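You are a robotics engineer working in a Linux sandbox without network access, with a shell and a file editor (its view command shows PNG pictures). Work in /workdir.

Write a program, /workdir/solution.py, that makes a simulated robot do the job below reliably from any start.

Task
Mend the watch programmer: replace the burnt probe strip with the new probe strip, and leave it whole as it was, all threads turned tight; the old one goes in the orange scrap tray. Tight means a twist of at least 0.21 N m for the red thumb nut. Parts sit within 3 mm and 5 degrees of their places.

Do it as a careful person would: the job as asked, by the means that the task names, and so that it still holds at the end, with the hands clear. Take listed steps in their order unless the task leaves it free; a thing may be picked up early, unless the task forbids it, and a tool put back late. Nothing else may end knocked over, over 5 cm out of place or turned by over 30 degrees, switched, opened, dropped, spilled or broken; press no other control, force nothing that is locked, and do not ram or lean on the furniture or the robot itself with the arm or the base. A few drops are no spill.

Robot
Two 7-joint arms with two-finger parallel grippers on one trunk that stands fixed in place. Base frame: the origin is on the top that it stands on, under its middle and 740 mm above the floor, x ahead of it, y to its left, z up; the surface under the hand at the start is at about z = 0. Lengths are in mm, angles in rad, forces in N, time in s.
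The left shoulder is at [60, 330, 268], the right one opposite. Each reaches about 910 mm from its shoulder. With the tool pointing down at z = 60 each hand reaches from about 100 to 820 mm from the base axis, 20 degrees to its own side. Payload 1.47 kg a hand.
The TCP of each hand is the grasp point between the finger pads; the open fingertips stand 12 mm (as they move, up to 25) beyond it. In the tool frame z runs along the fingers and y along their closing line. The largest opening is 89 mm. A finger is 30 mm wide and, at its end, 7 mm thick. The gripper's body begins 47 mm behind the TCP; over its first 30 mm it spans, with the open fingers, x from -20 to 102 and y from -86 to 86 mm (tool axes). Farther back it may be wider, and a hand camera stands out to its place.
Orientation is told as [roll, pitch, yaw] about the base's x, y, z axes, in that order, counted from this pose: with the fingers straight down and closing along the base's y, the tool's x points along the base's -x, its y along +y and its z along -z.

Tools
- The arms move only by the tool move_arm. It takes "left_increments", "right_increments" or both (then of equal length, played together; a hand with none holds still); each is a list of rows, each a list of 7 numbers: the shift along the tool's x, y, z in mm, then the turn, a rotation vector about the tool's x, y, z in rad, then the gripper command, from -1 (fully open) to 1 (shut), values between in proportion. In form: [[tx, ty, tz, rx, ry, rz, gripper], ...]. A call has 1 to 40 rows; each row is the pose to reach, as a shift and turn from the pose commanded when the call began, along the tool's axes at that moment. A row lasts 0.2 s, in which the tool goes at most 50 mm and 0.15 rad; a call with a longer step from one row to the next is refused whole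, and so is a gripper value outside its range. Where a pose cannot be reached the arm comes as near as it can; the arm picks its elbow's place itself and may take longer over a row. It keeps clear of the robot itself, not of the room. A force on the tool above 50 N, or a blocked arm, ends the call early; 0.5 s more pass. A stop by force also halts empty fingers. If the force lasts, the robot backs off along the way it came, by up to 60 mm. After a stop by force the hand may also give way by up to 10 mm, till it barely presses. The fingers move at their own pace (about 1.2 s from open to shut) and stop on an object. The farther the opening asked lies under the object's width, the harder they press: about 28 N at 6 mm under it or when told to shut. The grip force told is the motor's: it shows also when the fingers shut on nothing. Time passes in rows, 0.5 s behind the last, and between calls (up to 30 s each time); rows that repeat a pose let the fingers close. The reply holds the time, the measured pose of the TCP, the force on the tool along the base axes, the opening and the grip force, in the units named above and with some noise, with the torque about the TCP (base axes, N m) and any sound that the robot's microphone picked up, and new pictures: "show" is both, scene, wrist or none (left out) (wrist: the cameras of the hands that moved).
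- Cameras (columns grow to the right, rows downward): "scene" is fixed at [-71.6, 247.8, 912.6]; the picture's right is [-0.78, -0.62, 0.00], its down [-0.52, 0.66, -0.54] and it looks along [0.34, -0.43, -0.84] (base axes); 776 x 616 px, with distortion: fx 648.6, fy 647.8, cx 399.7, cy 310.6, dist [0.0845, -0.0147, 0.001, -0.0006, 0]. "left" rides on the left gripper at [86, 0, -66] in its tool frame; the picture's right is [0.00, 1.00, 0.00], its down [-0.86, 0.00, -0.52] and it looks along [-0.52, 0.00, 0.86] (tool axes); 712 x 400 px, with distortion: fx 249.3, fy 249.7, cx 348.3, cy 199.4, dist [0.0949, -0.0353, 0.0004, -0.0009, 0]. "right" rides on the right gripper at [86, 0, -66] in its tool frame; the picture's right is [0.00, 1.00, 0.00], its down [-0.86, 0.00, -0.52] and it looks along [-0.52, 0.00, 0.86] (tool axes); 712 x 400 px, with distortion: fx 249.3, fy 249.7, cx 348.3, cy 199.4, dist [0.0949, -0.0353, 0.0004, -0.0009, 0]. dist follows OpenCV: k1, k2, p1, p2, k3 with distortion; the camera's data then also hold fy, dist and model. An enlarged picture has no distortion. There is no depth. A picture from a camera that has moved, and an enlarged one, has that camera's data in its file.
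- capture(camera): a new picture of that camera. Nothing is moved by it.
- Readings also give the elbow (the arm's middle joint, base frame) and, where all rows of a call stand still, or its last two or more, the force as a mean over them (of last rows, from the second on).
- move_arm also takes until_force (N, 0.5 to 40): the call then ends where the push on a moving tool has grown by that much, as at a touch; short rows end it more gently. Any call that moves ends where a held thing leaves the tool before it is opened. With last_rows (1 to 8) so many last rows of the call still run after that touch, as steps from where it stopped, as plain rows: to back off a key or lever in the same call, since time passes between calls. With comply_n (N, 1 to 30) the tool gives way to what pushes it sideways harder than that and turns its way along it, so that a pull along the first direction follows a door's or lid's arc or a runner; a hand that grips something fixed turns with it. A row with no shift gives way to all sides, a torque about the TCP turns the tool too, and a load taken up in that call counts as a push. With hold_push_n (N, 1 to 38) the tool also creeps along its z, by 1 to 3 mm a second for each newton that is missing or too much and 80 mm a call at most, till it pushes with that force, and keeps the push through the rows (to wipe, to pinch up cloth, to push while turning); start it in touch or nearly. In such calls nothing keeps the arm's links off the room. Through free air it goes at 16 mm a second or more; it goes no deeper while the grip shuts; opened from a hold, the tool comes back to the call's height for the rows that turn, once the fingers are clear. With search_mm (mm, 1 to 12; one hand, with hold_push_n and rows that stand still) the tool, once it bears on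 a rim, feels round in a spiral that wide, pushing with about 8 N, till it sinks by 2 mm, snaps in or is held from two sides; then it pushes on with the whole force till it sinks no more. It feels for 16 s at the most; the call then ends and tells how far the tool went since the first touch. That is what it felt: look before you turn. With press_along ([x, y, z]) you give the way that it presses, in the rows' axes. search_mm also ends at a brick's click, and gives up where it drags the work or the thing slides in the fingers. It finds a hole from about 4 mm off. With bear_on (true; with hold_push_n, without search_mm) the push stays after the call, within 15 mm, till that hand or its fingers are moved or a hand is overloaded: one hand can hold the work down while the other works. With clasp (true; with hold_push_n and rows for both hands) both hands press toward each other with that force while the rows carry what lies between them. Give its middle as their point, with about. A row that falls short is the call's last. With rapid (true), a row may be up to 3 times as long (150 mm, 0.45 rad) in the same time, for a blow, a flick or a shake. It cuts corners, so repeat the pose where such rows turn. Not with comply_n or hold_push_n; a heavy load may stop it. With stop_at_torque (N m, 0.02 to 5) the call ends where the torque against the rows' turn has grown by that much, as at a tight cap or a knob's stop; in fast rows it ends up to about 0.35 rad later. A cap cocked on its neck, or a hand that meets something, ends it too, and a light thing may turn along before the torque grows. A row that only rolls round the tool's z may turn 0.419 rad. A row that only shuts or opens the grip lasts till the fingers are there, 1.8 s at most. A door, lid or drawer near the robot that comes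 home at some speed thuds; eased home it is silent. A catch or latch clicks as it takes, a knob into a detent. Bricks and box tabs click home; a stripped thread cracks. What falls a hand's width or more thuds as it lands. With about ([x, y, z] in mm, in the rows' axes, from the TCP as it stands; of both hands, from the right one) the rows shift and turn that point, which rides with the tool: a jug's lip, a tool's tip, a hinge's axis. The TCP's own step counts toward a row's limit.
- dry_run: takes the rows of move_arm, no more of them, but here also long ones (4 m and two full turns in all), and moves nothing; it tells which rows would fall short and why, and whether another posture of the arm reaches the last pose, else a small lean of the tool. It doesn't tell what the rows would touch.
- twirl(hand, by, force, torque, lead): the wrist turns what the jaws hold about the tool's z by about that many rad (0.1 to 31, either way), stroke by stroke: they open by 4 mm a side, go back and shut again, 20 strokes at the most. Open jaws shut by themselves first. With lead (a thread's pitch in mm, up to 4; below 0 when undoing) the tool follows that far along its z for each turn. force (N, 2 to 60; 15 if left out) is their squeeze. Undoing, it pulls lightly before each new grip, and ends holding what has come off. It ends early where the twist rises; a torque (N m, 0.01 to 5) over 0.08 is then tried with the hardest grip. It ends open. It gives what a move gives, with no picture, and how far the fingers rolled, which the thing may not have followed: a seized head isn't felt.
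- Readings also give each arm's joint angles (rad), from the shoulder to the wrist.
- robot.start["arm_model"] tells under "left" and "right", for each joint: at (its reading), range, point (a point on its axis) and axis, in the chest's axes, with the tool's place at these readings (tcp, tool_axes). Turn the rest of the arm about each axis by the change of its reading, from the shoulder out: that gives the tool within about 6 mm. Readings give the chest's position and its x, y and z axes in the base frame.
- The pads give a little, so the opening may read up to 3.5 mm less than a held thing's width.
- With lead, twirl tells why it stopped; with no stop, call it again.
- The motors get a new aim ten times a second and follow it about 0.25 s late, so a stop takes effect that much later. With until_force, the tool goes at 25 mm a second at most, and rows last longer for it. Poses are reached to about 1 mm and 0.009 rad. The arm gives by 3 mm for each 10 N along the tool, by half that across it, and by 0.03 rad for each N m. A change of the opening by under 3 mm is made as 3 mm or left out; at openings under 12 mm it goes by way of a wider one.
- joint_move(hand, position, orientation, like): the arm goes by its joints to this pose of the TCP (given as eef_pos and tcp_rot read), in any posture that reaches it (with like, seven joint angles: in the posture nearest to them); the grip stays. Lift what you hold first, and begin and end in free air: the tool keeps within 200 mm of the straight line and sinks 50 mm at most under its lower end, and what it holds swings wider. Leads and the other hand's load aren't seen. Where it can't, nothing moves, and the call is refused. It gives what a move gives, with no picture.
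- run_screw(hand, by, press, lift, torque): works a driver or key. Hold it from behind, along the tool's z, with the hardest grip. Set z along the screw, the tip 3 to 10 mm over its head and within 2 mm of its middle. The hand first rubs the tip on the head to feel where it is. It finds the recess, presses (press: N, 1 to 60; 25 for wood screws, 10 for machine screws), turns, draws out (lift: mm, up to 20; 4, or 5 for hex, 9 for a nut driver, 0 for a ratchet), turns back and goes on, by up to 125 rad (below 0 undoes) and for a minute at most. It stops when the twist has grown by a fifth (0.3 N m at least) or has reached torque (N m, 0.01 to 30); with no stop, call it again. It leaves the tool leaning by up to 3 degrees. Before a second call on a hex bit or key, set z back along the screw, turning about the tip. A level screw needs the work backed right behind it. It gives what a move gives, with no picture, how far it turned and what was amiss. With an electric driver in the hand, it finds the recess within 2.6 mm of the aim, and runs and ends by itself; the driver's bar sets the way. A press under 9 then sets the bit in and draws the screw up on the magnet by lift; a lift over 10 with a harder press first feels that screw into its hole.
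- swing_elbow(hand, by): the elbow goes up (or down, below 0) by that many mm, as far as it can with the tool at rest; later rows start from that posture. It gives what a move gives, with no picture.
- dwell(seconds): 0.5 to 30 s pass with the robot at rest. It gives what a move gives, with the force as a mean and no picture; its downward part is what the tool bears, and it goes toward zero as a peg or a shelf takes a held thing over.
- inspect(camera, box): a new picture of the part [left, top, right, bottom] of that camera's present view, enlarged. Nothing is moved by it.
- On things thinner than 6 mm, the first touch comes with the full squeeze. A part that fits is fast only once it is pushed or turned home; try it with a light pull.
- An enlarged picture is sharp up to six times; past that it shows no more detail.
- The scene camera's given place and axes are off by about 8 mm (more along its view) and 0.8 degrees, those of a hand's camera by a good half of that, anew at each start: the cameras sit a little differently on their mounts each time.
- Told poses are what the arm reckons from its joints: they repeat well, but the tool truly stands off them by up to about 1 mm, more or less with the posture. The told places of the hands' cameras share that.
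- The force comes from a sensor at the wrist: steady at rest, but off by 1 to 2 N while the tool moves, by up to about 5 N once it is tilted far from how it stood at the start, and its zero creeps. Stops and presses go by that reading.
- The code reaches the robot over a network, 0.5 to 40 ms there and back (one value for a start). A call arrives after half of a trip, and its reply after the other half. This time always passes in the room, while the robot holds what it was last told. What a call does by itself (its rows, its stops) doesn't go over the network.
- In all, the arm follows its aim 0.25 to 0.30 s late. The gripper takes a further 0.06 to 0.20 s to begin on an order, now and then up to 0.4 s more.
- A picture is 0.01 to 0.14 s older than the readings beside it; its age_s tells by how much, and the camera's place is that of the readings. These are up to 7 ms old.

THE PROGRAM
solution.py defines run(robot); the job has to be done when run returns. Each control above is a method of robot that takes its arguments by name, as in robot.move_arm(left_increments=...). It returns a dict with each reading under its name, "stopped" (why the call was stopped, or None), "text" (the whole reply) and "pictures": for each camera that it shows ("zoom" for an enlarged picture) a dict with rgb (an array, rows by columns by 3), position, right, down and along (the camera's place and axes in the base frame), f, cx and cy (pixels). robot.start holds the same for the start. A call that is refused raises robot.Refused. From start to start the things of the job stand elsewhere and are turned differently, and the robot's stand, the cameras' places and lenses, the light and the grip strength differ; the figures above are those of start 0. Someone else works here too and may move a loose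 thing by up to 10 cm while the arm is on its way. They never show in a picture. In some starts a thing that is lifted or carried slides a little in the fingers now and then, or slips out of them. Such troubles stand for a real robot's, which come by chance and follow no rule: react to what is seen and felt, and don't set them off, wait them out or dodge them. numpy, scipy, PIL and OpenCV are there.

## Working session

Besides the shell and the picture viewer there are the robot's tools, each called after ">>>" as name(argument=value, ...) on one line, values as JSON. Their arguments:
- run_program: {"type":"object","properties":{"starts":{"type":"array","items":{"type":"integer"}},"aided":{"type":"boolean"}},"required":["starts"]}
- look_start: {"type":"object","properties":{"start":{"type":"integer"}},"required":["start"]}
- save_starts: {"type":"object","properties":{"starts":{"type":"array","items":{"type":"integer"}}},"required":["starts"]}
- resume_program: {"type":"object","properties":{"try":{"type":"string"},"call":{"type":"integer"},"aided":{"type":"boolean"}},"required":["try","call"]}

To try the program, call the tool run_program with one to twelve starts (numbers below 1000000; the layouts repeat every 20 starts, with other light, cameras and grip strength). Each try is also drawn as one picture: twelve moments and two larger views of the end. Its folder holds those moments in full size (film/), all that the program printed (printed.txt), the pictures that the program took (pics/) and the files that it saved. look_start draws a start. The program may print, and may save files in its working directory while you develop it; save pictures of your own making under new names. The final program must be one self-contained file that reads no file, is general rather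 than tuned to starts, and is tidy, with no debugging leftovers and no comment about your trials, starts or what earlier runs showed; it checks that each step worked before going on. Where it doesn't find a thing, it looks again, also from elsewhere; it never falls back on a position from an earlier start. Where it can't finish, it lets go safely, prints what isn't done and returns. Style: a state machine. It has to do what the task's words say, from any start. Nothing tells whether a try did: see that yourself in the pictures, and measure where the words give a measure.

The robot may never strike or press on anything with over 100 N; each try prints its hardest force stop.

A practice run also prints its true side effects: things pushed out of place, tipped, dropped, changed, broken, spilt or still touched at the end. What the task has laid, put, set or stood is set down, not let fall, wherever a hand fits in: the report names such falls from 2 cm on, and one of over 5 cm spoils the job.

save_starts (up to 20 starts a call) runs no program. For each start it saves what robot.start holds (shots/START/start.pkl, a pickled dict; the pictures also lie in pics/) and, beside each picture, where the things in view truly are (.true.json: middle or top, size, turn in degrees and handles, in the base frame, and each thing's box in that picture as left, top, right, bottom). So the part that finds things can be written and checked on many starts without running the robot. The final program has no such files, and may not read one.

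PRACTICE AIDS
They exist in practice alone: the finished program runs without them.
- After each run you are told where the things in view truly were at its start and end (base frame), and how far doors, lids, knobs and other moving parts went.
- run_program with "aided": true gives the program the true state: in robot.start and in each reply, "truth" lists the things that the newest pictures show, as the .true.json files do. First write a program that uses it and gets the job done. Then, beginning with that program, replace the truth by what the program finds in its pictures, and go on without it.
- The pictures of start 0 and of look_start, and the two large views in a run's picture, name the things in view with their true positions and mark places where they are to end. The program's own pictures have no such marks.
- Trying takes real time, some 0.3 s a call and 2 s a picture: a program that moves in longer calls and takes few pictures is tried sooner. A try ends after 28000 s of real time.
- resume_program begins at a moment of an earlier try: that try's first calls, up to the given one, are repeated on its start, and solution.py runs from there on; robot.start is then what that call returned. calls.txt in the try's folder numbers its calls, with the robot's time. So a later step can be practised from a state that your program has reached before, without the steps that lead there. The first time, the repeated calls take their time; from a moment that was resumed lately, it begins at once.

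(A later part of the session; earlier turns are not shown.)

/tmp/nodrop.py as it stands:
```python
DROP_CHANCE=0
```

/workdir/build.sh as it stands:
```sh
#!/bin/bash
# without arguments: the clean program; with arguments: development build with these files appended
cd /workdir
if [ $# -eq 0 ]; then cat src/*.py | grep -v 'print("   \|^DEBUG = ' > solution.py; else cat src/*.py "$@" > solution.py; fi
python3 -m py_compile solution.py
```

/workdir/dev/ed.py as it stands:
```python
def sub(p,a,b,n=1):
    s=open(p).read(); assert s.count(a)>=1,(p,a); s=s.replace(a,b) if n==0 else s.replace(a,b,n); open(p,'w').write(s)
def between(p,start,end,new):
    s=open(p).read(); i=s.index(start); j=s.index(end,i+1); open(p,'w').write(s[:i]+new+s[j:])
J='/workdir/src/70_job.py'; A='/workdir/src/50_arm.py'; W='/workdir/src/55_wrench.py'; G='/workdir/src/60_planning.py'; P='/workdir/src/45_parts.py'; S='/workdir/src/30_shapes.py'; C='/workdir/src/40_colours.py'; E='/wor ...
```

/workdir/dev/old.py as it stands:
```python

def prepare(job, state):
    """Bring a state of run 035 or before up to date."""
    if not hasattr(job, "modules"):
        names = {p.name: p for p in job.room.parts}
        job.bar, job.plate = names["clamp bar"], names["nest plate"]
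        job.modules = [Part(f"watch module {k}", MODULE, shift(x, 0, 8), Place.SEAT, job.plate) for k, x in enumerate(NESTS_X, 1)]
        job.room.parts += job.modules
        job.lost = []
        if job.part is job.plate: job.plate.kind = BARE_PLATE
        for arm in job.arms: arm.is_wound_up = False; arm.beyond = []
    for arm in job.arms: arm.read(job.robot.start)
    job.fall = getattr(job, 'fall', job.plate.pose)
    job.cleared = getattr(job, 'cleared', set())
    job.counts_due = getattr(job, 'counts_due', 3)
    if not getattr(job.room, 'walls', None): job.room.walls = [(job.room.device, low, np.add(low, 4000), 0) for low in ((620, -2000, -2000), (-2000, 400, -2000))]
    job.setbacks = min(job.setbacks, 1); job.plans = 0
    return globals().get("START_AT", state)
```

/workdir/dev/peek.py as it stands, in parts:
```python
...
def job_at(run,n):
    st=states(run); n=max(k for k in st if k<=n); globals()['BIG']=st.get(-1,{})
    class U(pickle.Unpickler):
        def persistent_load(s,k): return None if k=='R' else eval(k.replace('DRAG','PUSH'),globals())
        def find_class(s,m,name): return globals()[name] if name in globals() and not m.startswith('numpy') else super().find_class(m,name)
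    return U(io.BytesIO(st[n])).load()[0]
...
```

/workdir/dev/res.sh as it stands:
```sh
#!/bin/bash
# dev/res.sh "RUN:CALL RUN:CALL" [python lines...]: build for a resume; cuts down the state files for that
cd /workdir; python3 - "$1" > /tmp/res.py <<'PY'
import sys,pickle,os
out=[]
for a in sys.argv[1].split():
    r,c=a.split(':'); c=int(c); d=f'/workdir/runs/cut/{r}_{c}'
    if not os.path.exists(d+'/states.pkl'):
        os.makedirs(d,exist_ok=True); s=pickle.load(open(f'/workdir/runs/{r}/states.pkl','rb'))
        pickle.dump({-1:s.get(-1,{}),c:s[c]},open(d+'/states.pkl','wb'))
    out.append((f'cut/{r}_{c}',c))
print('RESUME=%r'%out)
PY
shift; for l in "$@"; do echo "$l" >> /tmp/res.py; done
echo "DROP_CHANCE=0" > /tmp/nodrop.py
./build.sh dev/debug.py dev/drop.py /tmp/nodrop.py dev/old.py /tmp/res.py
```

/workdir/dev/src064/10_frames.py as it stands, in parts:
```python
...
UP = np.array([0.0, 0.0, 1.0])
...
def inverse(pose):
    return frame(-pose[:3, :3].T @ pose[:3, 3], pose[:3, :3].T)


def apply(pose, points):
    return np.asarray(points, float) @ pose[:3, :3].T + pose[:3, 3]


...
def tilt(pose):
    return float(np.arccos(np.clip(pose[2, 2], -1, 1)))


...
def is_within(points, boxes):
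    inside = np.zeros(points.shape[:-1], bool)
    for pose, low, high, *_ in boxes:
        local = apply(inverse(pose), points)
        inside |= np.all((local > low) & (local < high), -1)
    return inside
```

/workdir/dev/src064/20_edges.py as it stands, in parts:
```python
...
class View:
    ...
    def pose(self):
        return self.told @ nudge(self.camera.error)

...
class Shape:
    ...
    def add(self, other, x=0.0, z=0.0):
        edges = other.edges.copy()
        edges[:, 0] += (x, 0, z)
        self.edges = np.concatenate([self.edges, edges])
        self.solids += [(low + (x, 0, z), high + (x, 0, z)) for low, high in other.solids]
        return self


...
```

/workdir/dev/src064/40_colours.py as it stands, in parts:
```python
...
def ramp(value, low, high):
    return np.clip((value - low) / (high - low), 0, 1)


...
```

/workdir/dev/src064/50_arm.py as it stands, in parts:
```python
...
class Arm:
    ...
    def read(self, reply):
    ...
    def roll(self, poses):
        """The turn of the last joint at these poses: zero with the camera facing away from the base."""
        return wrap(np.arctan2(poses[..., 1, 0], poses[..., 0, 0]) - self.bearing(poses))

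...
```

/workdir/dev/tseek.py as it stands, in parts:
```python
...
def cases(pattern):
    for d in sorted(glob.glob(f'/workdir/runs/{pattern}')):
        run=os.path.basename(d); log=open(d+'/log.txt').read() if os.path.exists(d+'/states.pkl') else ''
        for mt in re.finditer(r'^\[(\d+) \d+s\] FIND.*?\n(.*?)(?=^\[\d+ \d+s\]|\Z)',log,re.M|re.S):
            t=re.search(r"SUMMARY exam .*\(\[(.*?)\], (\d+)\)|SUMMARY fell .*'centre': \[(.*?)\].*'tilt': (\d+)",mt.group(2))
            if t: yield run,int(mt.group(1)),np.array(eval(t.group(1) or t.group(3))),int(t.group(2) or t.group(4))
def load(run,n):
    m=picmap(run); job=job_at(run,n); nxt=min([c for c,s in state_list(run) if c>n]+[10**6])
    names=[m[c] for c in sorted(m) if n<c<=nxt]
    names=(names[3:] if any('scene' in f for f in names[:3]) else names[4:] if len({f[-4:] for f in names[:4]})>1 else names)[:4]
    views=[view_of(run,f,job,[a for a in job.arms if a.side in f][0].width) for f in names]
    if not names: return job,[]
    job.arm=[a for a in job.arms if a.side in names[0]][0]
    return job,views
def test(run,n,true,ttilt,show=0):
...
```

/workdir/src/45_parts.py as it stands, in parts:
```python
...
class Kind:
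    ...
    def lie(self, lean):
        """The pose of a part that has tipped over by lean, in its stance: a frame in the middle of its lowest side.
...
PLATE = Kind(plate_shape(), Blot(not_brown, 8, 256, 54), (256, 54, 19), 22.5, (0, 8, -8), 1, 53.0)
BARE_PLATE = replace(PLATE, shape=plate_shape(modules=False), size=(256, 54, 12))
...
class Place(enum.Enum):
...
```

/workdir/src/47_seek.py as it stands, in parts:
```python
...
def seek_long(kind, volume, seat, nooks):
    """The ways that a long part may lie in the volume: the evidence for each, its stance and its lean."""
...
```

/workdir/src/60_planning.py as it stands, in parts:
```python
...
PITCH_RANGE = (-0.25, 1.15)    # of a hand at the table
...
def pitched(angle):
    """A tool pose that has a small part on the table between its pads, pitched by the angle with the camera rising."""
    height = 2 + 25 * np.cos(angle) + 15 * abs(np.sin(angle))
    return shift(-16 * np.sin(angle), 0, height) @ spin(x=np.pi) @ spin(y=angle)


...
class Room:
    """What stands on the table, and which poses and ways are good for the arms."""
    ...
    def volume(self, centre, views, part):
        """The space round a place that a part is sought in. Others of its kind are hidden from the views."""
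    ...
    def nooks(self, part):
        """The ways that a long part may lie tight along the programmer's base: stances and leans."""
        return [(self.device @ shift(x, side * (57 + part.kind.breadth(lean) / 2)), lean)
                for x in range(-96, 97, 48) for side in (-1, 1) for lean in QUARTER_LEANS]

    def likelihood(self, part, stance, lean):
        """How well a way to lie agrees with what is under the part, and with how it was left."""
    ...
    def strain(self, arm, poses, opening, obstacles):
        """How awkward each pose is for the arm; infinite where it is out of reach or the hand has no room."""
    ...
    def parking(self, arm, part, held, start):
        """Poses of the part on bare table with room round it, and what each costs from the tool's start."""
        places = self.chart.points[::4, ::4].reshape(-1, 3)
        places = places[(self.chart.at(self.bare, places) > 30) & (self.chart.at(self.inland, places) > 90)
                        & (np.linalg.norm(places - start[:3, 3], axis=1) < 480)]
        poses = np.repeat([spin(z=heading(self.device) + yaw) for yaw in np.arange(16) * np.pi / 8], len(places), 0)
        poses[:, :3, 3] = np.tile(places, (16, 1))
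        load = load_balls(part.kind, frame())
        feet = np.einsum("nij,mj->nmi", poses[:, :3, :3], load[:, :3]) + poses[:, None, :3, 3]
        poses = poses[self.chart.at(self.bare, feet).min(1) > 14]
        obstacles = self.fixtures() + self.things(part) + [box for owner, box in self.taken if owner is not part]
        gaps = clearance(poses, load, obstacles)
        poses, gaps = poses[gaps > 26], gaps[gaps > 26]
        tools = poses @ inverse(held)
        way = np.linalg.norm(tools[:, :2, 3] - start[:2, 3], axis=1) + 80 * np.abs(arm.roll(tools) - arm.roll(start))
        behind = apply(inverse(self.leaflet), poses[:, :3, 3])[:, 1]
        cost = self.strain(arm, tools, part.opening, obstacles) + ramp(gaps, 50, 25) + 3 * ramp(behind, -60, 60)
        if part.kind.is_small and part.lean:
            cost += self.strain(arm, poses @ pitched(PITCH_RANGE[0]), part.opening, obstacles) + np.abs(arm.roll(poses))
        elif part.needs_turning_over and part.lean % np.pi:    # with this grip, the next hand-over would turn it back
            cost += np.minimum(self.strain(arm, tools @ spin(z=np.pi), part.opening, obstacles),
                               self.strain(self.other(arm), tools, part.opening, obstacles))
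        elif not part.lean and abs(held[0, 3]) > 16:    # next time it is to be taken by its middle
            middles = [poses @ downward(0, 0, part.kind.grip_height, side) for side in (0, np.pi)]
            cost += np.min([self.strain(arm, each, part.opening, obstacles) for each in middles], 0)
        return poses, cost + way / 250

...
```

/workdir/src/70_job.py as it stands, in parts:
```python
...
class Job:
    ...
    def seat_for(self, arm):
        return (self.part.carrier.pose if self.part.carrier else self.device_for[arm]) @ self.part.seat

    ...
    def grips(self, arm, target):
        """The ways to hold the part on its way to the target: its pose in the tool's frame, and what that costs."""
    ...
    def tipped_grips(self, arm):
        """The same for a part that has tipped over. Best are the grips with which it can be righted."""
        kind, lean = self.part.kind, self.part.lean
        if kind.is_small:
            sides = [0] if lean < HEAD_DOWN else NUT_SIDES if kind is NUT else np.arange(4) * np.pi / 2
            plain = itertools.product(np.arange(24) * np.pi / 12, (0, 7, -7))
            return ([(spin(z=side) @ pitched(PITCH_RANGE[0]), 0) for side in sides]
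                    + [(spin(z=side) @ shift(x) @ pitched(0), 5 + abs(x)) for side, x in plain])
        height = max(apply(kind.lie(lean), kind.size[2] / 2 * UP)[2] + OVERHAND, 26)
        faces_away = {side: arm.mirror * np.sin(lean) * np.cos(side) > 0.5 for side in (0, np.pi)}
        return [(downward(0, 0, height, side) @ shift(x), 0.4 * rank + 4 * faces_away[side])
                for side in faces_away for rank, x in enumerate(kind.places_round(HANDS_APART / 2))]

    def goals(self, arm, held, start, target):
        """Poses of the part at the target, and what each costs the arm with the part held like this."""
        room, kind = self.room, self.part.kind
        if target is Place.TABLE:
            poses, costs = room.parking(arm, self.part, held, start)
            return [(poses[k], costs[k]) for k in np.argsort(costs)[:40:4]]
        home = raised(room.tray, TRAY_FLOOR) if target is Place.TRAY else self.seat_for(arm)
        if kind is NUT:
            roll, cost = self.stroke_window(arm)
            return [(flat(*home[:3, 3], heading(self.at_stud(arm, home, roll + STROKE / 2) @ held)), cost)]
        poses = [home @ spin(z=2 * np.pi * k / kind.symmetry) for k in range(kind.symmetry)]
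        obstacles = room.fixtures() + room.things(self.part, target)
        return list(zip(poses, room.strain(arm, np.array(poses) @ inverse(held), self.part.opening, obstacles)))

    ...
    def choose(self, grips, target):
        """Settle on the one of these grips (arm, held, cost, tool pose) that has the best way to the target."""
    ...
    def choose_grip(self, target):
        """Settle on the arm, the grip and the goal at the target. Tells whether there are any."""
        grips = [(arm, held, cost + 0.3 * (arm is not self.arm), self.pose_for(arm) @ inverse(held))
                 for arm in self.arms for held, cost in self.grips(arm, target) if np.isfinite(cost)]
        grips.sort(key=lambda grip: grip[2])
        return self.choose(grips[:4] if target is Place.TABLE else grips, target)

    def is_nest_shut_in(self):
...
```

```bash
cd /workdir && cat > /tmp/e.py <<'E'
exec(open('/workdir/dev/ed.py').read())
between(G,"        is_sunk, is_afloat =","    def is_by_wall",'''        sunk, is_afloat = ramp(-gaps.min() - 0.3 * np.ptp(feet[:, 2]), 1.5, 4), gaps.min() > 6 and not on_base.any()
        is_as_left = lean == part.lean and np.linalg.norm((stance - part.pose)[:3, 3]) < 12
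        return (1.6 if is_as_left else 0.8 if lean else 1.0) * (1 - 0.7 * sunk) * (0.6 if is_afloat else 1.0)

''')
E
python3 /tmp/e.py; sed -n 30,50p dev/tseek.py; ls -d runs/0* | wc -l; df -h /workdir | tail -1
```

```text
    print('OK ' if ok else 'BAD',run,n,part.name[:9],true.round(),ttilt,'%.0fs'%(time.time()-t),'|',' | '.join(desc(w)[1] for w in ways[:2 if ok else 3]),flush=True)
    return [overlay(v,[(part.kind.shape,ways[0][1]@part.kind.lie(ways[0][2]))] if ways else []) for v in views]
def job(c): test(*c)
if __name__=='__main__':
    cs=[]; seen=set()
    for a in sys.argv[1:]:
        for c in cases(a):
            key=(c[0],tuple(c[2]))
            if key not in seen and job_at(c[0],c[1]).part.kind is not NUT: seen.add(key); cs.append(c)
    import multiprocessing as mp
    cv2.setNumThreads(1)
    with mp.Pool(2) as p: p.map(job,cs,1)
138
/dev/vda        252G   13G   69G  16% /
```

```bash
cd /workdir && cat > dev/tways.py <<'E'
"""Collect seek_long's ways on all FIND states -> /tmp/ways.pkl"""
exec(open('/workdir/dev/tseek.py').read().split("def test(")[0])
import multiprocessing as mp
def one(c):
    run,n,true,tt=c
    try:
        job,views=load(run,n); part=job.part; room=job.room; room.walls=getattr(room,'walls',[])
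        if len(views)<2: return None
        ways=list(seek_long(part.kind,room.volume(part.pose,views,part),job.seat_for(job.arm),room.nooks(part)))
        return run,n,true,tt,ways
    except Exception as e: return None
if __name__=='__main__':
    cs=[]; seen=set()
    for c in cases('0[3-6]*'):
        key=(c[0],tuple(np.round(c[2]/8)),c[3]//20)
        try:
            if key not in seen and not job_at(c[0],c[1]).part.kind.is_small: seen.add(key); cs.append(c)
        except Exception: pass
    print(len(cs),flush=True); cv2.setNumThreads(1)
    with mp.Pool(2) as p: out=[o for o in p.map(one,cs,1) if o]
    pickle.dump(out,open('/tmp/ways.pkl','wb')); print(len(out))
E
time OMP_NUM_THREADS=1 OPENBLAS_NUM_THREADS=1 python3 dev/tways.py
```

```text
71
Still running in the background as job /tmp/bash_jobs.1000/5d73d49e489e (pid 18556).
```

```bash
cd /workdir && cat > dev/tlike.py <<'E'
exec(open('/workdir/dev/tseek.py').read().split("def test(")[0])
def old(room,part,stance,lean):
    feet = apply(stance, part.kind.underside)
    on_base = is_within(feet * (1, 1, 0) + UP, [(room.device, (-134, -50, 0), (134, 50, 35))])
    gaps = feet[:, 2] - 35 * on_base
    is_sunk, is_afloat = gaps.min() < -4 - 0.3 * np.ptp(feet[:, 2]), gaps.min() > 6 and not on_base.any()
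    return (0.8 if lean else 1.0) * (0.3 if is_sunk else 0.6 if is_afloat else 1.0)
tot=[0,0,0]
for run,n,true,tt,ways in pickle.load(open('/tmp/ways.pkl','rb')):
    job=job_at(run,n); part=job.part; room=job.room; res=[]
    def ok(w):
        c=apply(w[1]@part.kind.lie(w[2]),(0,0,6 if part.kind in (PLATE,BARE_PLATE) else part.kind.size[2]/2))
        return np.linalg.norm(c-true)<7 and abs(np.degrees(tilt(w[1]@part.kind.lie(w[2])))-tt)<25
    if not ways: print('none',run,n,part.name,true,tt); continue
    for f in (old,Room.likelihood):
        sc=[w[0]*f(room,part,*w[1:]) for w in ways]
        good=max([s for s,w in zip(sc,ways) if ok(w)]+[0]); bad=max([s for s,w in zip(sc,ways) if not ok(w)]+[1])
        res.append(good/bad)
    tot[0]+=1; tot[1]+=res[0]>1; tot[2]+=res[1]>1
    if min(res)<1.25: print(run,n,part.name[:10],true,tt,'old %.2f new %.2f'%tuple(res))
print(tot)
E
python3 dev/tlike.py
```

```text
033_start1 175 nest plate [ 253. -391.   36.] 14 old 0.68 new 0.68
035_start7 245 burnt prob [ 399. -394.   15.] 90 old 0.98 new 0.73
none 035_start7 304 new probe strip [ 330. -474.   14.] 0
042_start0 223 clamp bar [305. -52.  12.] 56 old 0.00 new 0.00
none 064_start17 192 nest plate [222. -29.  13.] 161
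none 064_start17 253 nest plate [ 256. -456.   27.] 90
none 064_start17 375 nest plate [ 320. -472.   27.] 90
064_start2 436 burnt prob [ 428. -225.   14.] 0 old 0.94 new 4.12
064_start3 225 clamp bar [127. -58.   9.] 0 old 0.00 new 0.00
064_start7 232 burnt prob [ 330. -474.   14.] 0 old 1.18 new 3.62
064_start7 374 clamp bar [ 160. -102.   22.] 0 old 0.00 new 0.00
064_start7 408 clamp bar [192. 103.  12.] 90 old 1.50 new 0.75
[65, np.int64(59), np.int64(59)]
```

```bash
cd /workdir && cat > /tmp/t4.py <<'E'
exec(open('/workdir/dev/tseek.py').read().split("def test(")[0])
for run,n,true,tt,ways in pickle.load(open('/tmp/ways.pkl','rb')):
    if (run,n) in (('064_start7',408),('035_start7',245),('064_start3',225),('064_start7',374)) or (run=='064_start17' and tt==0):
        job=job_at(run,n); part=job.part; print(run,n,part.name,true,tt,'left',part.pose[:3,3].round(),round(part.lean,1))
        for w in sorted(ways,key=lambda w:-w[0]*job.room.likelihood(part,*w[1:]))[:4]: print('   ',round(w[0]),round(job.room.likelihood(part,*w[1:]),2),w[1][:3,3].round(1),round(w[2],1),round(tilt(w[1]),2))
E
python3 /tmp/t4.py
```

```text
035_start7 245 burnt probe strip [ 399. -394.   15.] 90 left [ 430. -404.  125.] 0.0
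    63 0.8 [ 407.9 -393.1    1.7] 1.6 0.01
    46 0.8 [ 399.4 -392.9    1.3] -1.6 0.01
    58 0.56 [ 407.2 -392.4   -0.6] 1.6 0.05
    62 0.5 [ 398.7 -391.9   -0.8] -1.6 0.05
064_start17 791 nest plate [481. 440.   6.] 0 left [480. 440.   0.] 0.0
    265 1.6 [482.4 440.1   0.3] 0 0.02
    251 0.31 [481.9 440.2  -3.3] 3.1 0.03
    141 0.48 [481.5 438.2  -3.8] 0 0.06
    274 0.24 [482.  440.3  -3.7] 3.1 0.03
064_start3 225 clamp bar [127. -58.   9.] 0 left [126. -41.  24.] 0.0
    32 1.0 [125.6 -58.6   8.8] 0 0.05
064_start7 374 clamp bar [ 160. -102.   22.] 0 left [ 241. -138.  115.] 0.0
    158 0.8 [ 180.3 -139.9    0.6] 3.1 0.03
    79 0.3 [ 180.3 -140.3   -5.9] 0 0.02
064_start7 408 clamp bar [192. 103.  12.] 90 left [192. 104.   0.] -1.6
    86 1.6 [195.1 109.   -0.9] -1.6 0.01
    129 0.8 [193.1 104.4  -0.9] 1.6 0.05
```

```bash
cd /workdir && cat > /tmp/e.py <<'E'
exec(open('/workdir/dev/ed.py').read())
sub(G,"        is_as_left = lean == part.lean and np.linalg.norm((stance - part.pose)[:3, 3]) < 12\n","        change = inverse(part.pose @ part.kind.lie(part.lean)) @ stance @ part.kind.lie(lean)\n        is_as_left = tilt(change) < 0.6 and np.linalg.norm(change[:3, 3]) < 14\n")
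E
python3 /tmp/e.py; python3 dev/tlike.py | grep -v none; python3 dev/lint.py; dev/res.sh "064_start5:749 064_start17:187 064_start2:545 064_start4:514" ; grep -n "^\[" runs/064_start5/log.txt | sed -n '/\[40[0-9]/,/\[47/p' | cut -c1-100; grep -n "^\[" runs/064_start17/log.txt | sed -n '/\[18[0-9]/,/\[23/p' | cut -c1-100 | head
```

```text
033_start1 175 nest plate [ 253. -391.   36.] 14 old 0.68 new 0.68
035_start7 245 burnt prob [ 399. -394.   15.] 90 old 0.98 new 0.73
042_start0 223 clamp bar [305. -52.  12.] 56 old 0.00 new 0.00
064_start2 436 burnt prob [ 428. -225.   14.] 0 old 0.94 new 4.12
064_start3 225 clamp bar [127. -58.   9.] 0 old 0.00 new 0.00
064_start7 232 burnt prob [ 330. -474.   14.] 0 old 1.18 new 3.62
064_start7 374 clamp bar [ 160. -102.   22.] 0 old 0.00 new 0.00
[65, np.int64(59), np.int64(60)]
225:[401 647s] LIFT  
228:[403 648s] CARRY  
231:[404 651s] RECOVER  
232:[406 653s] FIND  
276:[414 670s] MAKE_ROOM  
277:[414 670s] PUSH  
278:[428 728s] FIND  
308:[437 745s] SIGHT clamp bar right tool [80. -0.] roll 0.3 -> TABLE [176.  88.] 90 roll 0.2
309:[441 782s] PICK_UP  
310:[448 790s] LIFT  
312:[449 791s] TURN_OVER  
313:[460 814s] CARRY  
315:[463 823s] LOWER  
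317:[467 830s] RELEASE  
318:[469 834s] FIND  
342:[477 851s] SIGHT clamp bar left tool [-20.   0.] roll -0.3 -> TABLE [144. 104.] 90 roll -0.3
80:[187 362s] LIFT  
83:[189 365s] CARRY  
86:[190 368s] RECOVER  
87:[192 371s] FIND  
127:[221 408s] SIGHT nest plate left tool [-100.    0.] roll -0.4 -> TABLE [ 144. -200.] 180 roll 1.
128:[225 445s] PICK_UP  
129:[232 454s] LIFT  
```

```bash
cd /workdir && dev/res.sh "064_start5:406 064_start17:192 064_start2:545 064_start4:365" 'STOP = lambda job, state: job.bar.place is Place.SEAT or (not job.counts_due and state is State.SIGHT and job.part is not job.bar)'
```

```text
(no output)
```

>>> resume_program(try="064_start17", call=192, aided=true)

```text
start 17: the program ran to its end; ended at 1068 s after 362 calls; force stops 0; side effects: pressed on wallx- with the arm or base; picture: runs/066_start17/film.png
truly, at the start (base frame, mm): new probe strip middle [189.0, 244.0, 10.0], turned -101.0 degrees; nest plate middle [330.0, 45.0, 53.0], turned -90.0 degrees; clamp bar middle [330.0, 45.0, 75.0], turned -90.0 degrees; blue watch module middle [330.0, 120.0, 60.0], turned -90.0 degrees; blue watch module middle [330.0, 70.0, 60.0], turned -90.0 degrees; blue watch module middle [330.0, 20.0, 60.0], turned -90.0 degrees; blue watch module middle [330.0, -30.0, 60.0], turned -90.0 degrees; red thumb nut middle [330.0, 160.0, 93.0], turned -90.0 degrees; red thumb nut middle [330.0, -70.0, 93.0], turned -90.0 degrees; orange scrap tray top [380.0, -275.0, 4.0], turned -90.0 degrees; leaflet middle [583.0, 64.0, 133.0], turned -99.0 degrees; orange scrap tray middle [380.0, -275.0, 17.0], turned -90.0 degrees
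truly, at the end (base frame, mm): new probe strip middle [189.0, 244.0, 10.0], turned -101.0 degrees; nest plate middle [401.0, 456.0, 6.0], turned 157.0 degrees; clamp bar middle [351.0, 311.0, 9.0], turned -45.0 degrees; blue watch module middle [197.0, 39.0, 6.0], turned -71.0 degrees; blue watch module middle [202.0, -7.0, 6.0], turned -101.0 degrees; blue watch module middle [171.0, -446.0, 6.0], turned 99.0 degrees; blue watch module middle [176.0, -103.0, 6.0], turned -84.0 degrees; red thumb nut middle [194.0, 89.0, 10.0], turned 166.0 degrees; red thumb nut middle [466.0, 327.0, 10.0], turned -125.0 degrees; burnt probe strip middle [330.0, 45.0, 45.0], turned -90.0 degrees; orange scrap tray top [380.0, -275.0, 4.0], turned -90.0 degrees; orange scrap tray middle [380.0, -275.0, 17.0], turned -90.0 degrees
Setback in WITHDRAW: stopped (right hand): the arm was blocked; the commanded pose is now the measured one
SUMMARY calls 554 clock 1068 MB 260 left ['watch module 1 on the table']
```

```bash
cd /workdir && cat > dev/lg.sh <<'E'
#!/bin/bash
grep -v -E "^   (fit|share|hold|seen|down|probe|turns|way)" /workdir/runs/$1/log.txt | grep -v -E "\] (LIFT|LOWER|RELEASE|RECOVER|GRASP|VERIFY|CARRY)|^Not done" | sed 's/SUMMARY //; s/; the commanded pose.*one//; s/  */ /g' | cut -c1-${2:-150} | uniq -c | sed 's/^ *1 //'
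E
chmod +x dev/lg.sh; dev/lg.sh 066_start17 200 | head -70
```

```text
resumed cut/064_start17_192 192 miss 0.6
[192 0s] FIND 
exam True None lean 3.1 tilt 0.32 [221. -29. 13.] ([222.0, -29.0, 13.0], 161)
[221 407s] SIGHT nest plate left tool [-100. 0.] roll -0.4 -> TABLE [ 144. -200.] 180 roll 1.2
[225 444s] PICK_UP 
[233 453s] TURN_OVER 
[252 496s] FIND 
exam True None lean -1.6 tilt 0.00 [ 256. -407. 27.] ([257.0, -408.0, 27.0], 90)
[286 536s] SIGHT nest plate right tool [60. -0.] roll 1.6 -> TABLE [ 240. -248.] 90 roll 0.9
[288 566s] PICK_UP 
 !! 294 right hand out of reach, approached as far as the arm can: row 1 (row 1: the arm would meet the robot's body; short by 3.0 mm and 0.0 rad)
Setback in PICK_UP: the right arm falls short
[296 574s] FIND 
exam True None lean -1.6 tilt 0.00 [ 256. -408. 27.] ([257.0, -408.0, 27.0], 90)
[330 614s] SIGHT nest plate right tool [ 0. -0.] roll 1.9 -> TABLE [ 512. -376.] 90 roll 1.7
[332 644s] PICK_UP 
[338 651s] TURN_OVER 
[362 698s] FIND 
exam True TABLE lean 0.0 tilt 0.00 [400. 457. 6.] ([401.0, 456.0, 6.0], 0)
Done: nest plate on the table.
[385 731s] COUNT 
 nest 0.42 [3.15 3.97 1.92] [-0.05 -0. -0.01]
 nest 0.41 [0.15 4.23 1.61] [-0.03 0.01 0.03]
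 nest 0.40 [-0.13 4.22 1.51] [-0.03 0.02 -0.01]
 nest 0.40 [-4. 4.01 2.39] [-0.03 -0. 0. ]
[394 780s] FIND 
exam True None lean 3.1 tilt 0.00 [199. -48. 6.] ([200.0, -49.0, 6.0], 180)
[411 806s] FIND 
exam True None lean 3.1 tilt 0.00 [202. -6. 6.] ([202.0, -7.0, 6.0], 180)
[431 845s] FIND 
exam True None lean 3.1 tilt 0.00 [ 176. -102. 6.] ([176.0, -103.0, 6.0], 180)
[472 922s] FIND 
exam True None lean 3.1 tilt 0.00 [197. 39. 6.] ([197.0, 39.0, 6.0], 180)
[519 1008s] SIGHT watch module 1 right tool [4. 0.] roll 0.4 -> TABLE [ 224. -392.] -90 roll -1.2
[522 1026s] PICK_UP 
 !! 532 stopped in row 1 (right hand): the arm was blocked (forearm on something outside) ([7.0, -482.8, 518.1], [0.99, -0.677, -0.848, 3.021, -0.757, 0.77, 0.623])
 !! 533 stopped in row 4 (right hand): the arm was blocked (forearm on something outside) ([4.9, -473.1, 523.2], [0.953, -0.651, -0.799, 3.023, -0.695, 0.74, 0.553])
Setback in CARRY: stopped in row 4 (right hand): the arm was blocked (forearm on something outside)
 !! 539 stopped in row 4 (right hand): the arm was blocked (forearm on something outside) ([-174.2, -499.9, 339.9], [0.49, -1.442, -0.855, 3.185, -1.0, 1.548, 2.149])
 !! 540 stopped in row 2 (right hand): the arm was blocked (forearm on something outside) ([-174.0, -500.0, 338.0], [0.49, -1.45, -0.853, 3.187, -1.016, 1.576, 2.154])
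Setback in CARRY: stopped in row 2 (right hand): the arm was blocked (forearm on something outside)
 !! 541 stopped in row 1 (right hand): the arm was blocked (forearm on something outside) ([-175.0, -499.9, 337.0], [0.489, -1.454, -0.848, 3.189, -1.019, 1.593, 2.155])
Setback in LIFT: stopped in row 1 (right hand): the arm was blocked (forearm on something outside)
 !! 542 stopped in row 1 (right hand): the arm was blocked (forearm on something outside) ([-175.0, -500.1, 336.0], [0.49, -1.456, -0.857, 3.189, -1.037, 1.618, 2.171])
Setback in LIFT: stopped in row 1 (right hand): the arm was blocked (forearm on something outside)
 !! 543 stopped in row 1 (right hand): the arm was blocked (forearm on something outside) ([-175.0, -500.1, 336.0], [0.49, -1.454, -0.859, 3.19, -1.037, 1.618, 2.173])
Setback in LIFT: stopped in row 1 (right hand): the arm was blocked (forearm on something outside)
 !! 544 stopped in row 1 (right hand): the arm was blocked (forearm on something outside) ([-175.0, -500.1, 336.0], [0.49, -1.456, -0.859, 3.192, -1.04, 1.632, 2.178])
Setback in LIFT: stopped in row 1 (right hand): the arm was blocked (forearm on something outside)
 !! 545 stopped in row 1 (right hand): the arm was blocked (forearm on something outside) ([-174.9, -501.0, 331.9], [0.49, -1.468, -0.867, 3.194, -1.047, 1.651, 2.185])
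Setback in LIFT: stopped in row 1 (right hand): the arm was blocked (forearm on something outside)
 !! 546 stopped in row 1 (right hand): the arm was blocked ([-175.0, -500.9, 330.9], [0.49, -1.47, -0.874, 3.196, -1.056, 1.665, 2.189])
Setback in LIFT: stopped in row 1 (right hand): the arm was blocked
 !! 547 stopped in row 1 (right hand): the arm was blocked (forearm on something outside) ([-175.1, -502.0, 329.9], [0.492, -1.475, -0.876, 3.196, -1.059, 1.681, 2.192])
Setback in LIFT: stopped in row 1 (right hand): the arm was blocked (forearm on something outside)
 !! 548 stopped in row 1 (right hand): the arm was blocked (forearm on something outside) ([-176.1, -503.1, 326.1], [0.492, -1.487, -0.885, 3.197, -1.073, 1.709, 2.203])
Setback in LIFT: stopped in row 1 (right hand): the arm was blocked (forearm on something outside)
 !! 549 stopped in row 1 (right hand): the arm was blocked (forearm on something outside) ([-175.9, -502.9, 324.8], [0.492, -1.491, -0.887, 3.197, -1.079, 1.723, 2.21])
Setback in RECOVER: stopped in row 1 (right hand): the arm was blocked (forearm on something outside)
 !! 550 stopped in row 1 (right hand): the arm was blocked (forearm on something outside) ([-176.0, -502.0, 326.0], [0.49, -1.487, -0.881, 3.197, -1.077, 1.719, 2.21])
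Setback in RECOVER: stopped in row 1 (right hand): the arm was blocked (forearm on something outside)
 !! 552 stopped in row 2 (right hand): the arm was blocked (forearm on something outside) ([-177.0, -503.0, 320.9], [0.492, -1.504, -0.88, 3.197, -1.091, 1.77, 2.225])
[552 1065s] WITHDRAW 
 !! 553 stopped in row 1 (right hand): the arm was blocked (forearm on something outside) ([-177.0, -503.0, 320.9], [0.492, -1.504, -0.878, 3.197, -1.087, 1.778, 2.231])
 !! 554 stopped (right hand): the arm was blocked ([-179.0, -495.8, 331.1], [0.471, -1.475, -0.841, 3.131, -1.042, 1.785, 2.143])
Setback in WITHDRAW: stopped (right hand): the arm was blocked
ELBOW [('left', 670, 542, 359), ('right', 243, 68, 548)] 34
calls 554 clock 1068 MB 260 left ['watch module 1 on the table']
```

```bash
cd /workdir && cat > /tmp/e.py <<'E'
exec(open('/workdir/dev/ed.py').read())
sub(G,'''            cost += self.strain(arm, poses @ pitched(PITCH_RANGE[0]), part.opening, obstacles) + np.abs(arm.roll(poses))
''','''            cost += np.abs(arm.roll(poses)) + sum(self.strain(arm, poses @ pitched(angle), part.opening, obstacles)
                                                  for angle in (PITCH_RANGE[0], 0))
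''')
E
python3 /tmp/e.py; python3 dev/lint.py; dev/res.sh "064_start5:406 066_start17:519 064_start2:545 064_start4:365" 'STOP = lambda job, state: job.bar.place is Place.SEAT or (not job.counts_due and state is State.SIGHT and job.part is not job.bar)' 'START_AT = State.NEXT'
```

```text
(no output)
```

>>> resume_program(try="066_start17", call=519, aided=true)

```text
start 17: the program ran to its end; ended at 2294 s after 800 calls; force stops 0; side effects: none; picture: runs/067_start17/film.png
truly, at the start (base frame, mm): new probe strip middle [189.0, 244.0, 10.0], turned -101.0 degrees; nest plate middle [330.0, 45.0, 53.0], turned -90.0 degrees; clamp bar middle [330.0, 45.0, 75.0], turned -90.0 degrees; blue watch module middle [330.0, 120.0, 60.0], turned -90.0 degrees; blue watch module middle [330.0, 70.0, 60.0], turned -90.0 degrees; blue watch module middle [330.0, 20.0, 60.0], turned -90.0 degrees; blue watch module middle [330.0, -30.0, 60.0], turned -90.0 degrees; red thumb nut middle [330.0, 160.0, 93.0], turned -90.0 degrees; red thumb nut middle [330.0, -70.0, 93.0], turned -90.0 degrees; orange scrap tray top [380.0, -275.0, 4.0], turned -90.0 degrees; leaflet middle [583.0, 64.0, 133.0], turned -99.0 degrees; orange scrap tray middle [380.0, -275.0, 17.0], turned -90.0 degrees
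truly, at the end (base frame, mm): new probe strip middle [189.0, 244.0, 10.0], turned -101.0 degrees; nest plate middle [400.0, 456.0, 6.0], turned 157.0 degrees; clamp bar middle [351.0, 311.0, 9.0], turned -45.0 degrees; blue watch module middle [197.0, 39.0, 6.0], turned -71.0 degrees; blue watch module middle [274.0, -457.0, 6.0], turned 180.0 degrees; blue watch module middle [572.0, -356.0, 6.0], turned -135.0 degrees; blue watch module middle [176.0, -103.0, 6.0], turned -84.0 degrees; red thumb nut middle [194.0, 89.0, 10.0], turned 166.0 degrees; red thumb nut middle [466.0, 327.0, 10.0], turned -125.0 degrees; burnt probe strip middle [330.0, 45.0, 45.0], turned -90.0 degrees; orange scrap tray top [380.0, -275.0, 4.0], turned -90.0 degrees
SUMMARY exam True None lean 3.1 tilt 0.00 [ 273. -456.    6.] ([274.0, -457.0, 6.0], 180)
SUMMARY calls 1319 clock 2294 MB 195 left ['watch module 2 on the table']
```

```bash
cd /workdir; dev/lg.sh 067_start17 130 | grep -v -E "\] (FIND|PICK_UP)" | head -70
```

```text
resumed cut/066_start17_519 519 miss 1.5
[519 0s] SIGHT watch module 1 right tool [ 0. -0.] roll 0.4 -> TABLE [ 272. -456.] -0 roll 0.5
 !! 531 stopped in row 11 (right hand): the held thing left the tool
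Setback in CARRY: it slipped out of the right hand
 !! 553 stopped in row 5 (right hand): the arm was blocked (forearm on something outside) ([-81.9, -475.1, 486.0], [0.733, -0.92, 
exam True None lean 3.1 tilt 0.00 [ 222. -170. 6.] ([222.0, -170.0, 6.0], 180)
[554 1062s] SIGHT watch module 1 right tool [-0. -4.] roll -1.2 -> TABLE [ 576. -344.] -45 roll -2.3
exam True None lean 1.6 tilt 0.00 [ 580. -348. 16.] ([580.0, -348.0, 19.0], 90)
[587 1122s] SIGHT watch module 1 right tool [4. 0.] roll -0.9 -> TABLE [ 576. -360.] -45 roll -0.7
exam True TABLE lean 0.0 tilt 0.00 [ 574. -358. 6.] ([572.0, -356.0, 6.0], 0)
Done: watch module 1 on the table.
[623 1186s] SIGHT watch module 2 right tool [ 0. -0.] roll 0.7 -> TABLE [ 272. -456.] -0 roll 1.1
exam True None lean 3.1 tilt 0.00 [ 271. -456. 6.] ([272.0, -457.0, 6.0], 180)
[666 1258s] SIGHT watch module 2 right tool [ 0. -0.] roll 1.1 -> TABLE [ 272. -456.] -0 roll 1.1
exam True None lean 3.1 tilt 0.00 [ 272. -455. 6.] ([273.0, -455.0, 6.0], 180)
[711 1328s] SIGHT watch module 2 right tool [ 0. -0.] roll 1.1 -> TABLE [ 272. -456.] -0 roll 1.1
exam True None lean 3.1 tilt 0.00 [ 272. -456. 6.] ([273.0, -456.0, 6.0], 180)
[754 1398s] SIGHT watch module 2 right tool [ 0. -0.] roll 1.1 -> TABLE [ 272. -456.] -0 roll 1.1
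exam True None lean 3.1 tilt 0.00 [ 272. -456. 6.] ([273.0, -456.0, 6.0], 180)
[798 1468s] SIGHT watch module 2 right tool [ 0. -0.] roll 0.5 -> TABLE [ 272. -456.] -0 roll 0.5
exam True None lean 3.1 tilt 0.00 [ 272. -456. 6.] ([273.0, -456.0, 6.0], 180)
[839 1535s] SIGHT watch module 2 right tool [ 0. -0.] roll 0.5 -> TABLE [ 272. -456.] -0 roll 0.5
exam True None lean 3.1 tilt 0.00 [ 273. -457. 6.] ([273.0, -457.0, 6.0], 180)
[881 1603s] SIGHT watch module 2 right tool [-0. -0.] roll 0.8 -> TABLE [ 272. -456.] -0 roll 0.8
exam True None lean 3.1 tilt 0.00 [ 271. -457. 6.] ([272.0, -457.0, 6.0], 180)
[922 1670s] SIGHT watch module 2 right tool [ 0. -0.] roll 1.1 -> TABLE [ 272. -456.] -0 roll 1.1
exam True None lean 3.1 tilt 0.00 [ 272. -456. 6.] ([273.0, -456.0, 6.0], 180)
[966 1738s] SIGHT watch module 2 right tool [ 0. -0.] roll 1.1 -> TABLE [ 272. -456.] -0 roll 1.1
exam True None lean 3.1 tilt 0.00 [ 272. -457. 6.] ([272.0, -457.0, 6.0], 180)
[1012 1807s] SIGHT watch module 2 right tool [ 0. -0.] roll 1.1 -> TABLE [ 272. -456.] -0 roll 1.1
exam True None lean 3.1 tilt 0.00 [ 271. -456. 6.] ([272.0, -456.0, 6.0], 180)
[1056 1875s] SIGHT watch module 2 right tool [ 0. -0.] roll 1.1 -> TABLE [ 272. -456.] -0 roll 1.1
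exam True None lean 3.1 tilt 0.00 [ 272. -456. 6.] ([272.0, -456.0, 6.0], 180)
[1101 1945s] SIGHT watch module 2 right tool [ 0. -0.] roll 1.0 -> TABLE [ 272. -456.] -0 roll 1.1
exam True None lean 3.1 tilt 0.00 [ 271. -455. 6.] ([272.0, -456.0, 6.0], 180)
[1146 2015s] SIGHT watch module 2 right tool [ 0. -0.] roll 0.5 -> TABLE [ 272. -456.] -0 roll 0.5
exam True None lean 3.1 tilt 0.00 [ 273. -456. 6.] ([273.0, -456.0, 6.0], 180)
[1187 2082s] SIGHT watch module 2 right tool [-0. -0.] roll 0.8 -> TABLE [ 272. -456.] -0 roll 0.8
exam True None lean 3.1 tilt 0.00 [ 273. -456. 6.] ([273.0, -457.0, 6.0], 180)
[1228 2145s] SIGHT watch module 2 right tool [ 0. -0.] roll 1.1 -> TABLE [ 272. -456.] -0 roll 1.1
exam True None lean 3.1 tilt 0.00 [ 272. -456. 6.] ([273.0, -457.0, 6.0], 180)
[1272 2212s] SIGHT watch module 2 right tool [ 0. -0.] roll 1.1 -> TABLE [ 272. -456.] -0 roll 1.1
exam True None lean 3.1 tilt 0.00 [ 273. -456. 6.] ([274.0, -457.0, 6.0], 180)
[1317 2280s] WITHDRAW 
ELBOW [('left', 670), ('right', 243, 97, 553)] 136
calls 1319 clock 2294 MB 195 left ['watch module 2 on the table']
```

```bash
cd /workdir && cat > /tmp/e.py <<'E'
exec(open('/workdir/dev/ed.py').read())
sub(J,"pitched(0), 5 + abs(x))","pitched(0), 25 + abs(x))")
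sub(J,'''        return self.choose(grips[:4] if target is Place.TABLE else grips, target)
''','''        if target is Place.TABLE:
            return any(self.choose(grips[first:first + 4], target) for first in (0, 4, 8))
        return self.choose(grips, target)
''')
E
python3 /tmp/e.py; python3 dev/lint.py; dev/res.sh "064_start5:406 067_start17:623 064_start2:545 064_start4:365" 'STOP = lambda job, state: job.bar.place is Place.SEAT or (not job.counts_due and state is State.SIGHT and job.part is not job.bar)' 'START_AT = State.NEXT'
```

```text
(no output)
```

>>> resume_program(try="067_start17", call=623, aided=true)

```text
start 17: the program ran to its end; ended at 1552 s after 201 calls; force stops 11, the hardest at 70 N; side effects: pressed on wallx- with the arm or base; picture: runs/068_start17/film.png
truly, at the start (base frame, mm): new probe strip middle [189.0, 244.0, 10.0], turned -101.0 degrees; nest plate middle [330.0, 45.0, 53.0], turned -90.0 degrees; clamp bar middle [330.0, 45.0, 75.0], turned -90.0 degrees; blue watch module middle [330.0, 120.0, 60.0], turned -90.0 degrees; blue watch module middle [330.0, 70.0, 60.0], turned -90.0 degrees; blue watch module middle [330.0, 20.0, 60.0], turned -90.0 degrees; blue watch module middle [330.0, -30.0, 60.0], turned -90.0 degrees; red thumb nut middle [330.0, 160.0, 93.0], turned -90.0 degrees; red thumb nut middle [330.0, -70.0, 93.0], turned -90.0 degrees; orange scrap tray top [380.0, -275.0, 4.0], turned -90.0 degrees; leaflet middle [583.0, 64.0, 133.0], turned -99.0 degrees; orange scrap tray middle [380.0, -275.0, 17.0], turned -90.0 degrees
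truly, at the end (base frame, mm): new probe strip middle [189.0, 244.0, 10.0], turned -101.0 degrees; nest plate middle [401.0, 456.0, 6.0], turned 157.0 degrees; clamp bar middle [351.0, 311.0, 9.0], turned -45.0 degrees; blue watch module middle [197.0, 39.0, 6.0], turned -71.0 degrees; blue watch module middle [493.0, 537.0, 6.0], turned 158.0 degrees; blue watch module middle [272.0, -456.0, 6.0], turned 179.0 degrees; blue watch module middle [211.0, -386.0, 6.0], turned -172.0 degrees; red thumb nut middle [194.0, 89.0, 10.0], turned 166.0 degrees; red thumb nut middle [466.0, 327.0, 10.0], turned -125.0 degrees; burnt probe strip middle [330.0, 45.0, 45.0], turned -90.0 degrees; orange scrap tray top [393.0, -267.0, 4.0], turned -85.0 degrees; orange scrap tray middle [393.0, -267.0, 17.0], turned -85.0 degrees
Setback in WITHDRAW: stopped (right hand): the arm was blocked (forearm on something outside); the commanded p
SUMMARY calls 824 clock 1552 MB 192 left ['watch module 3 on the table']
```

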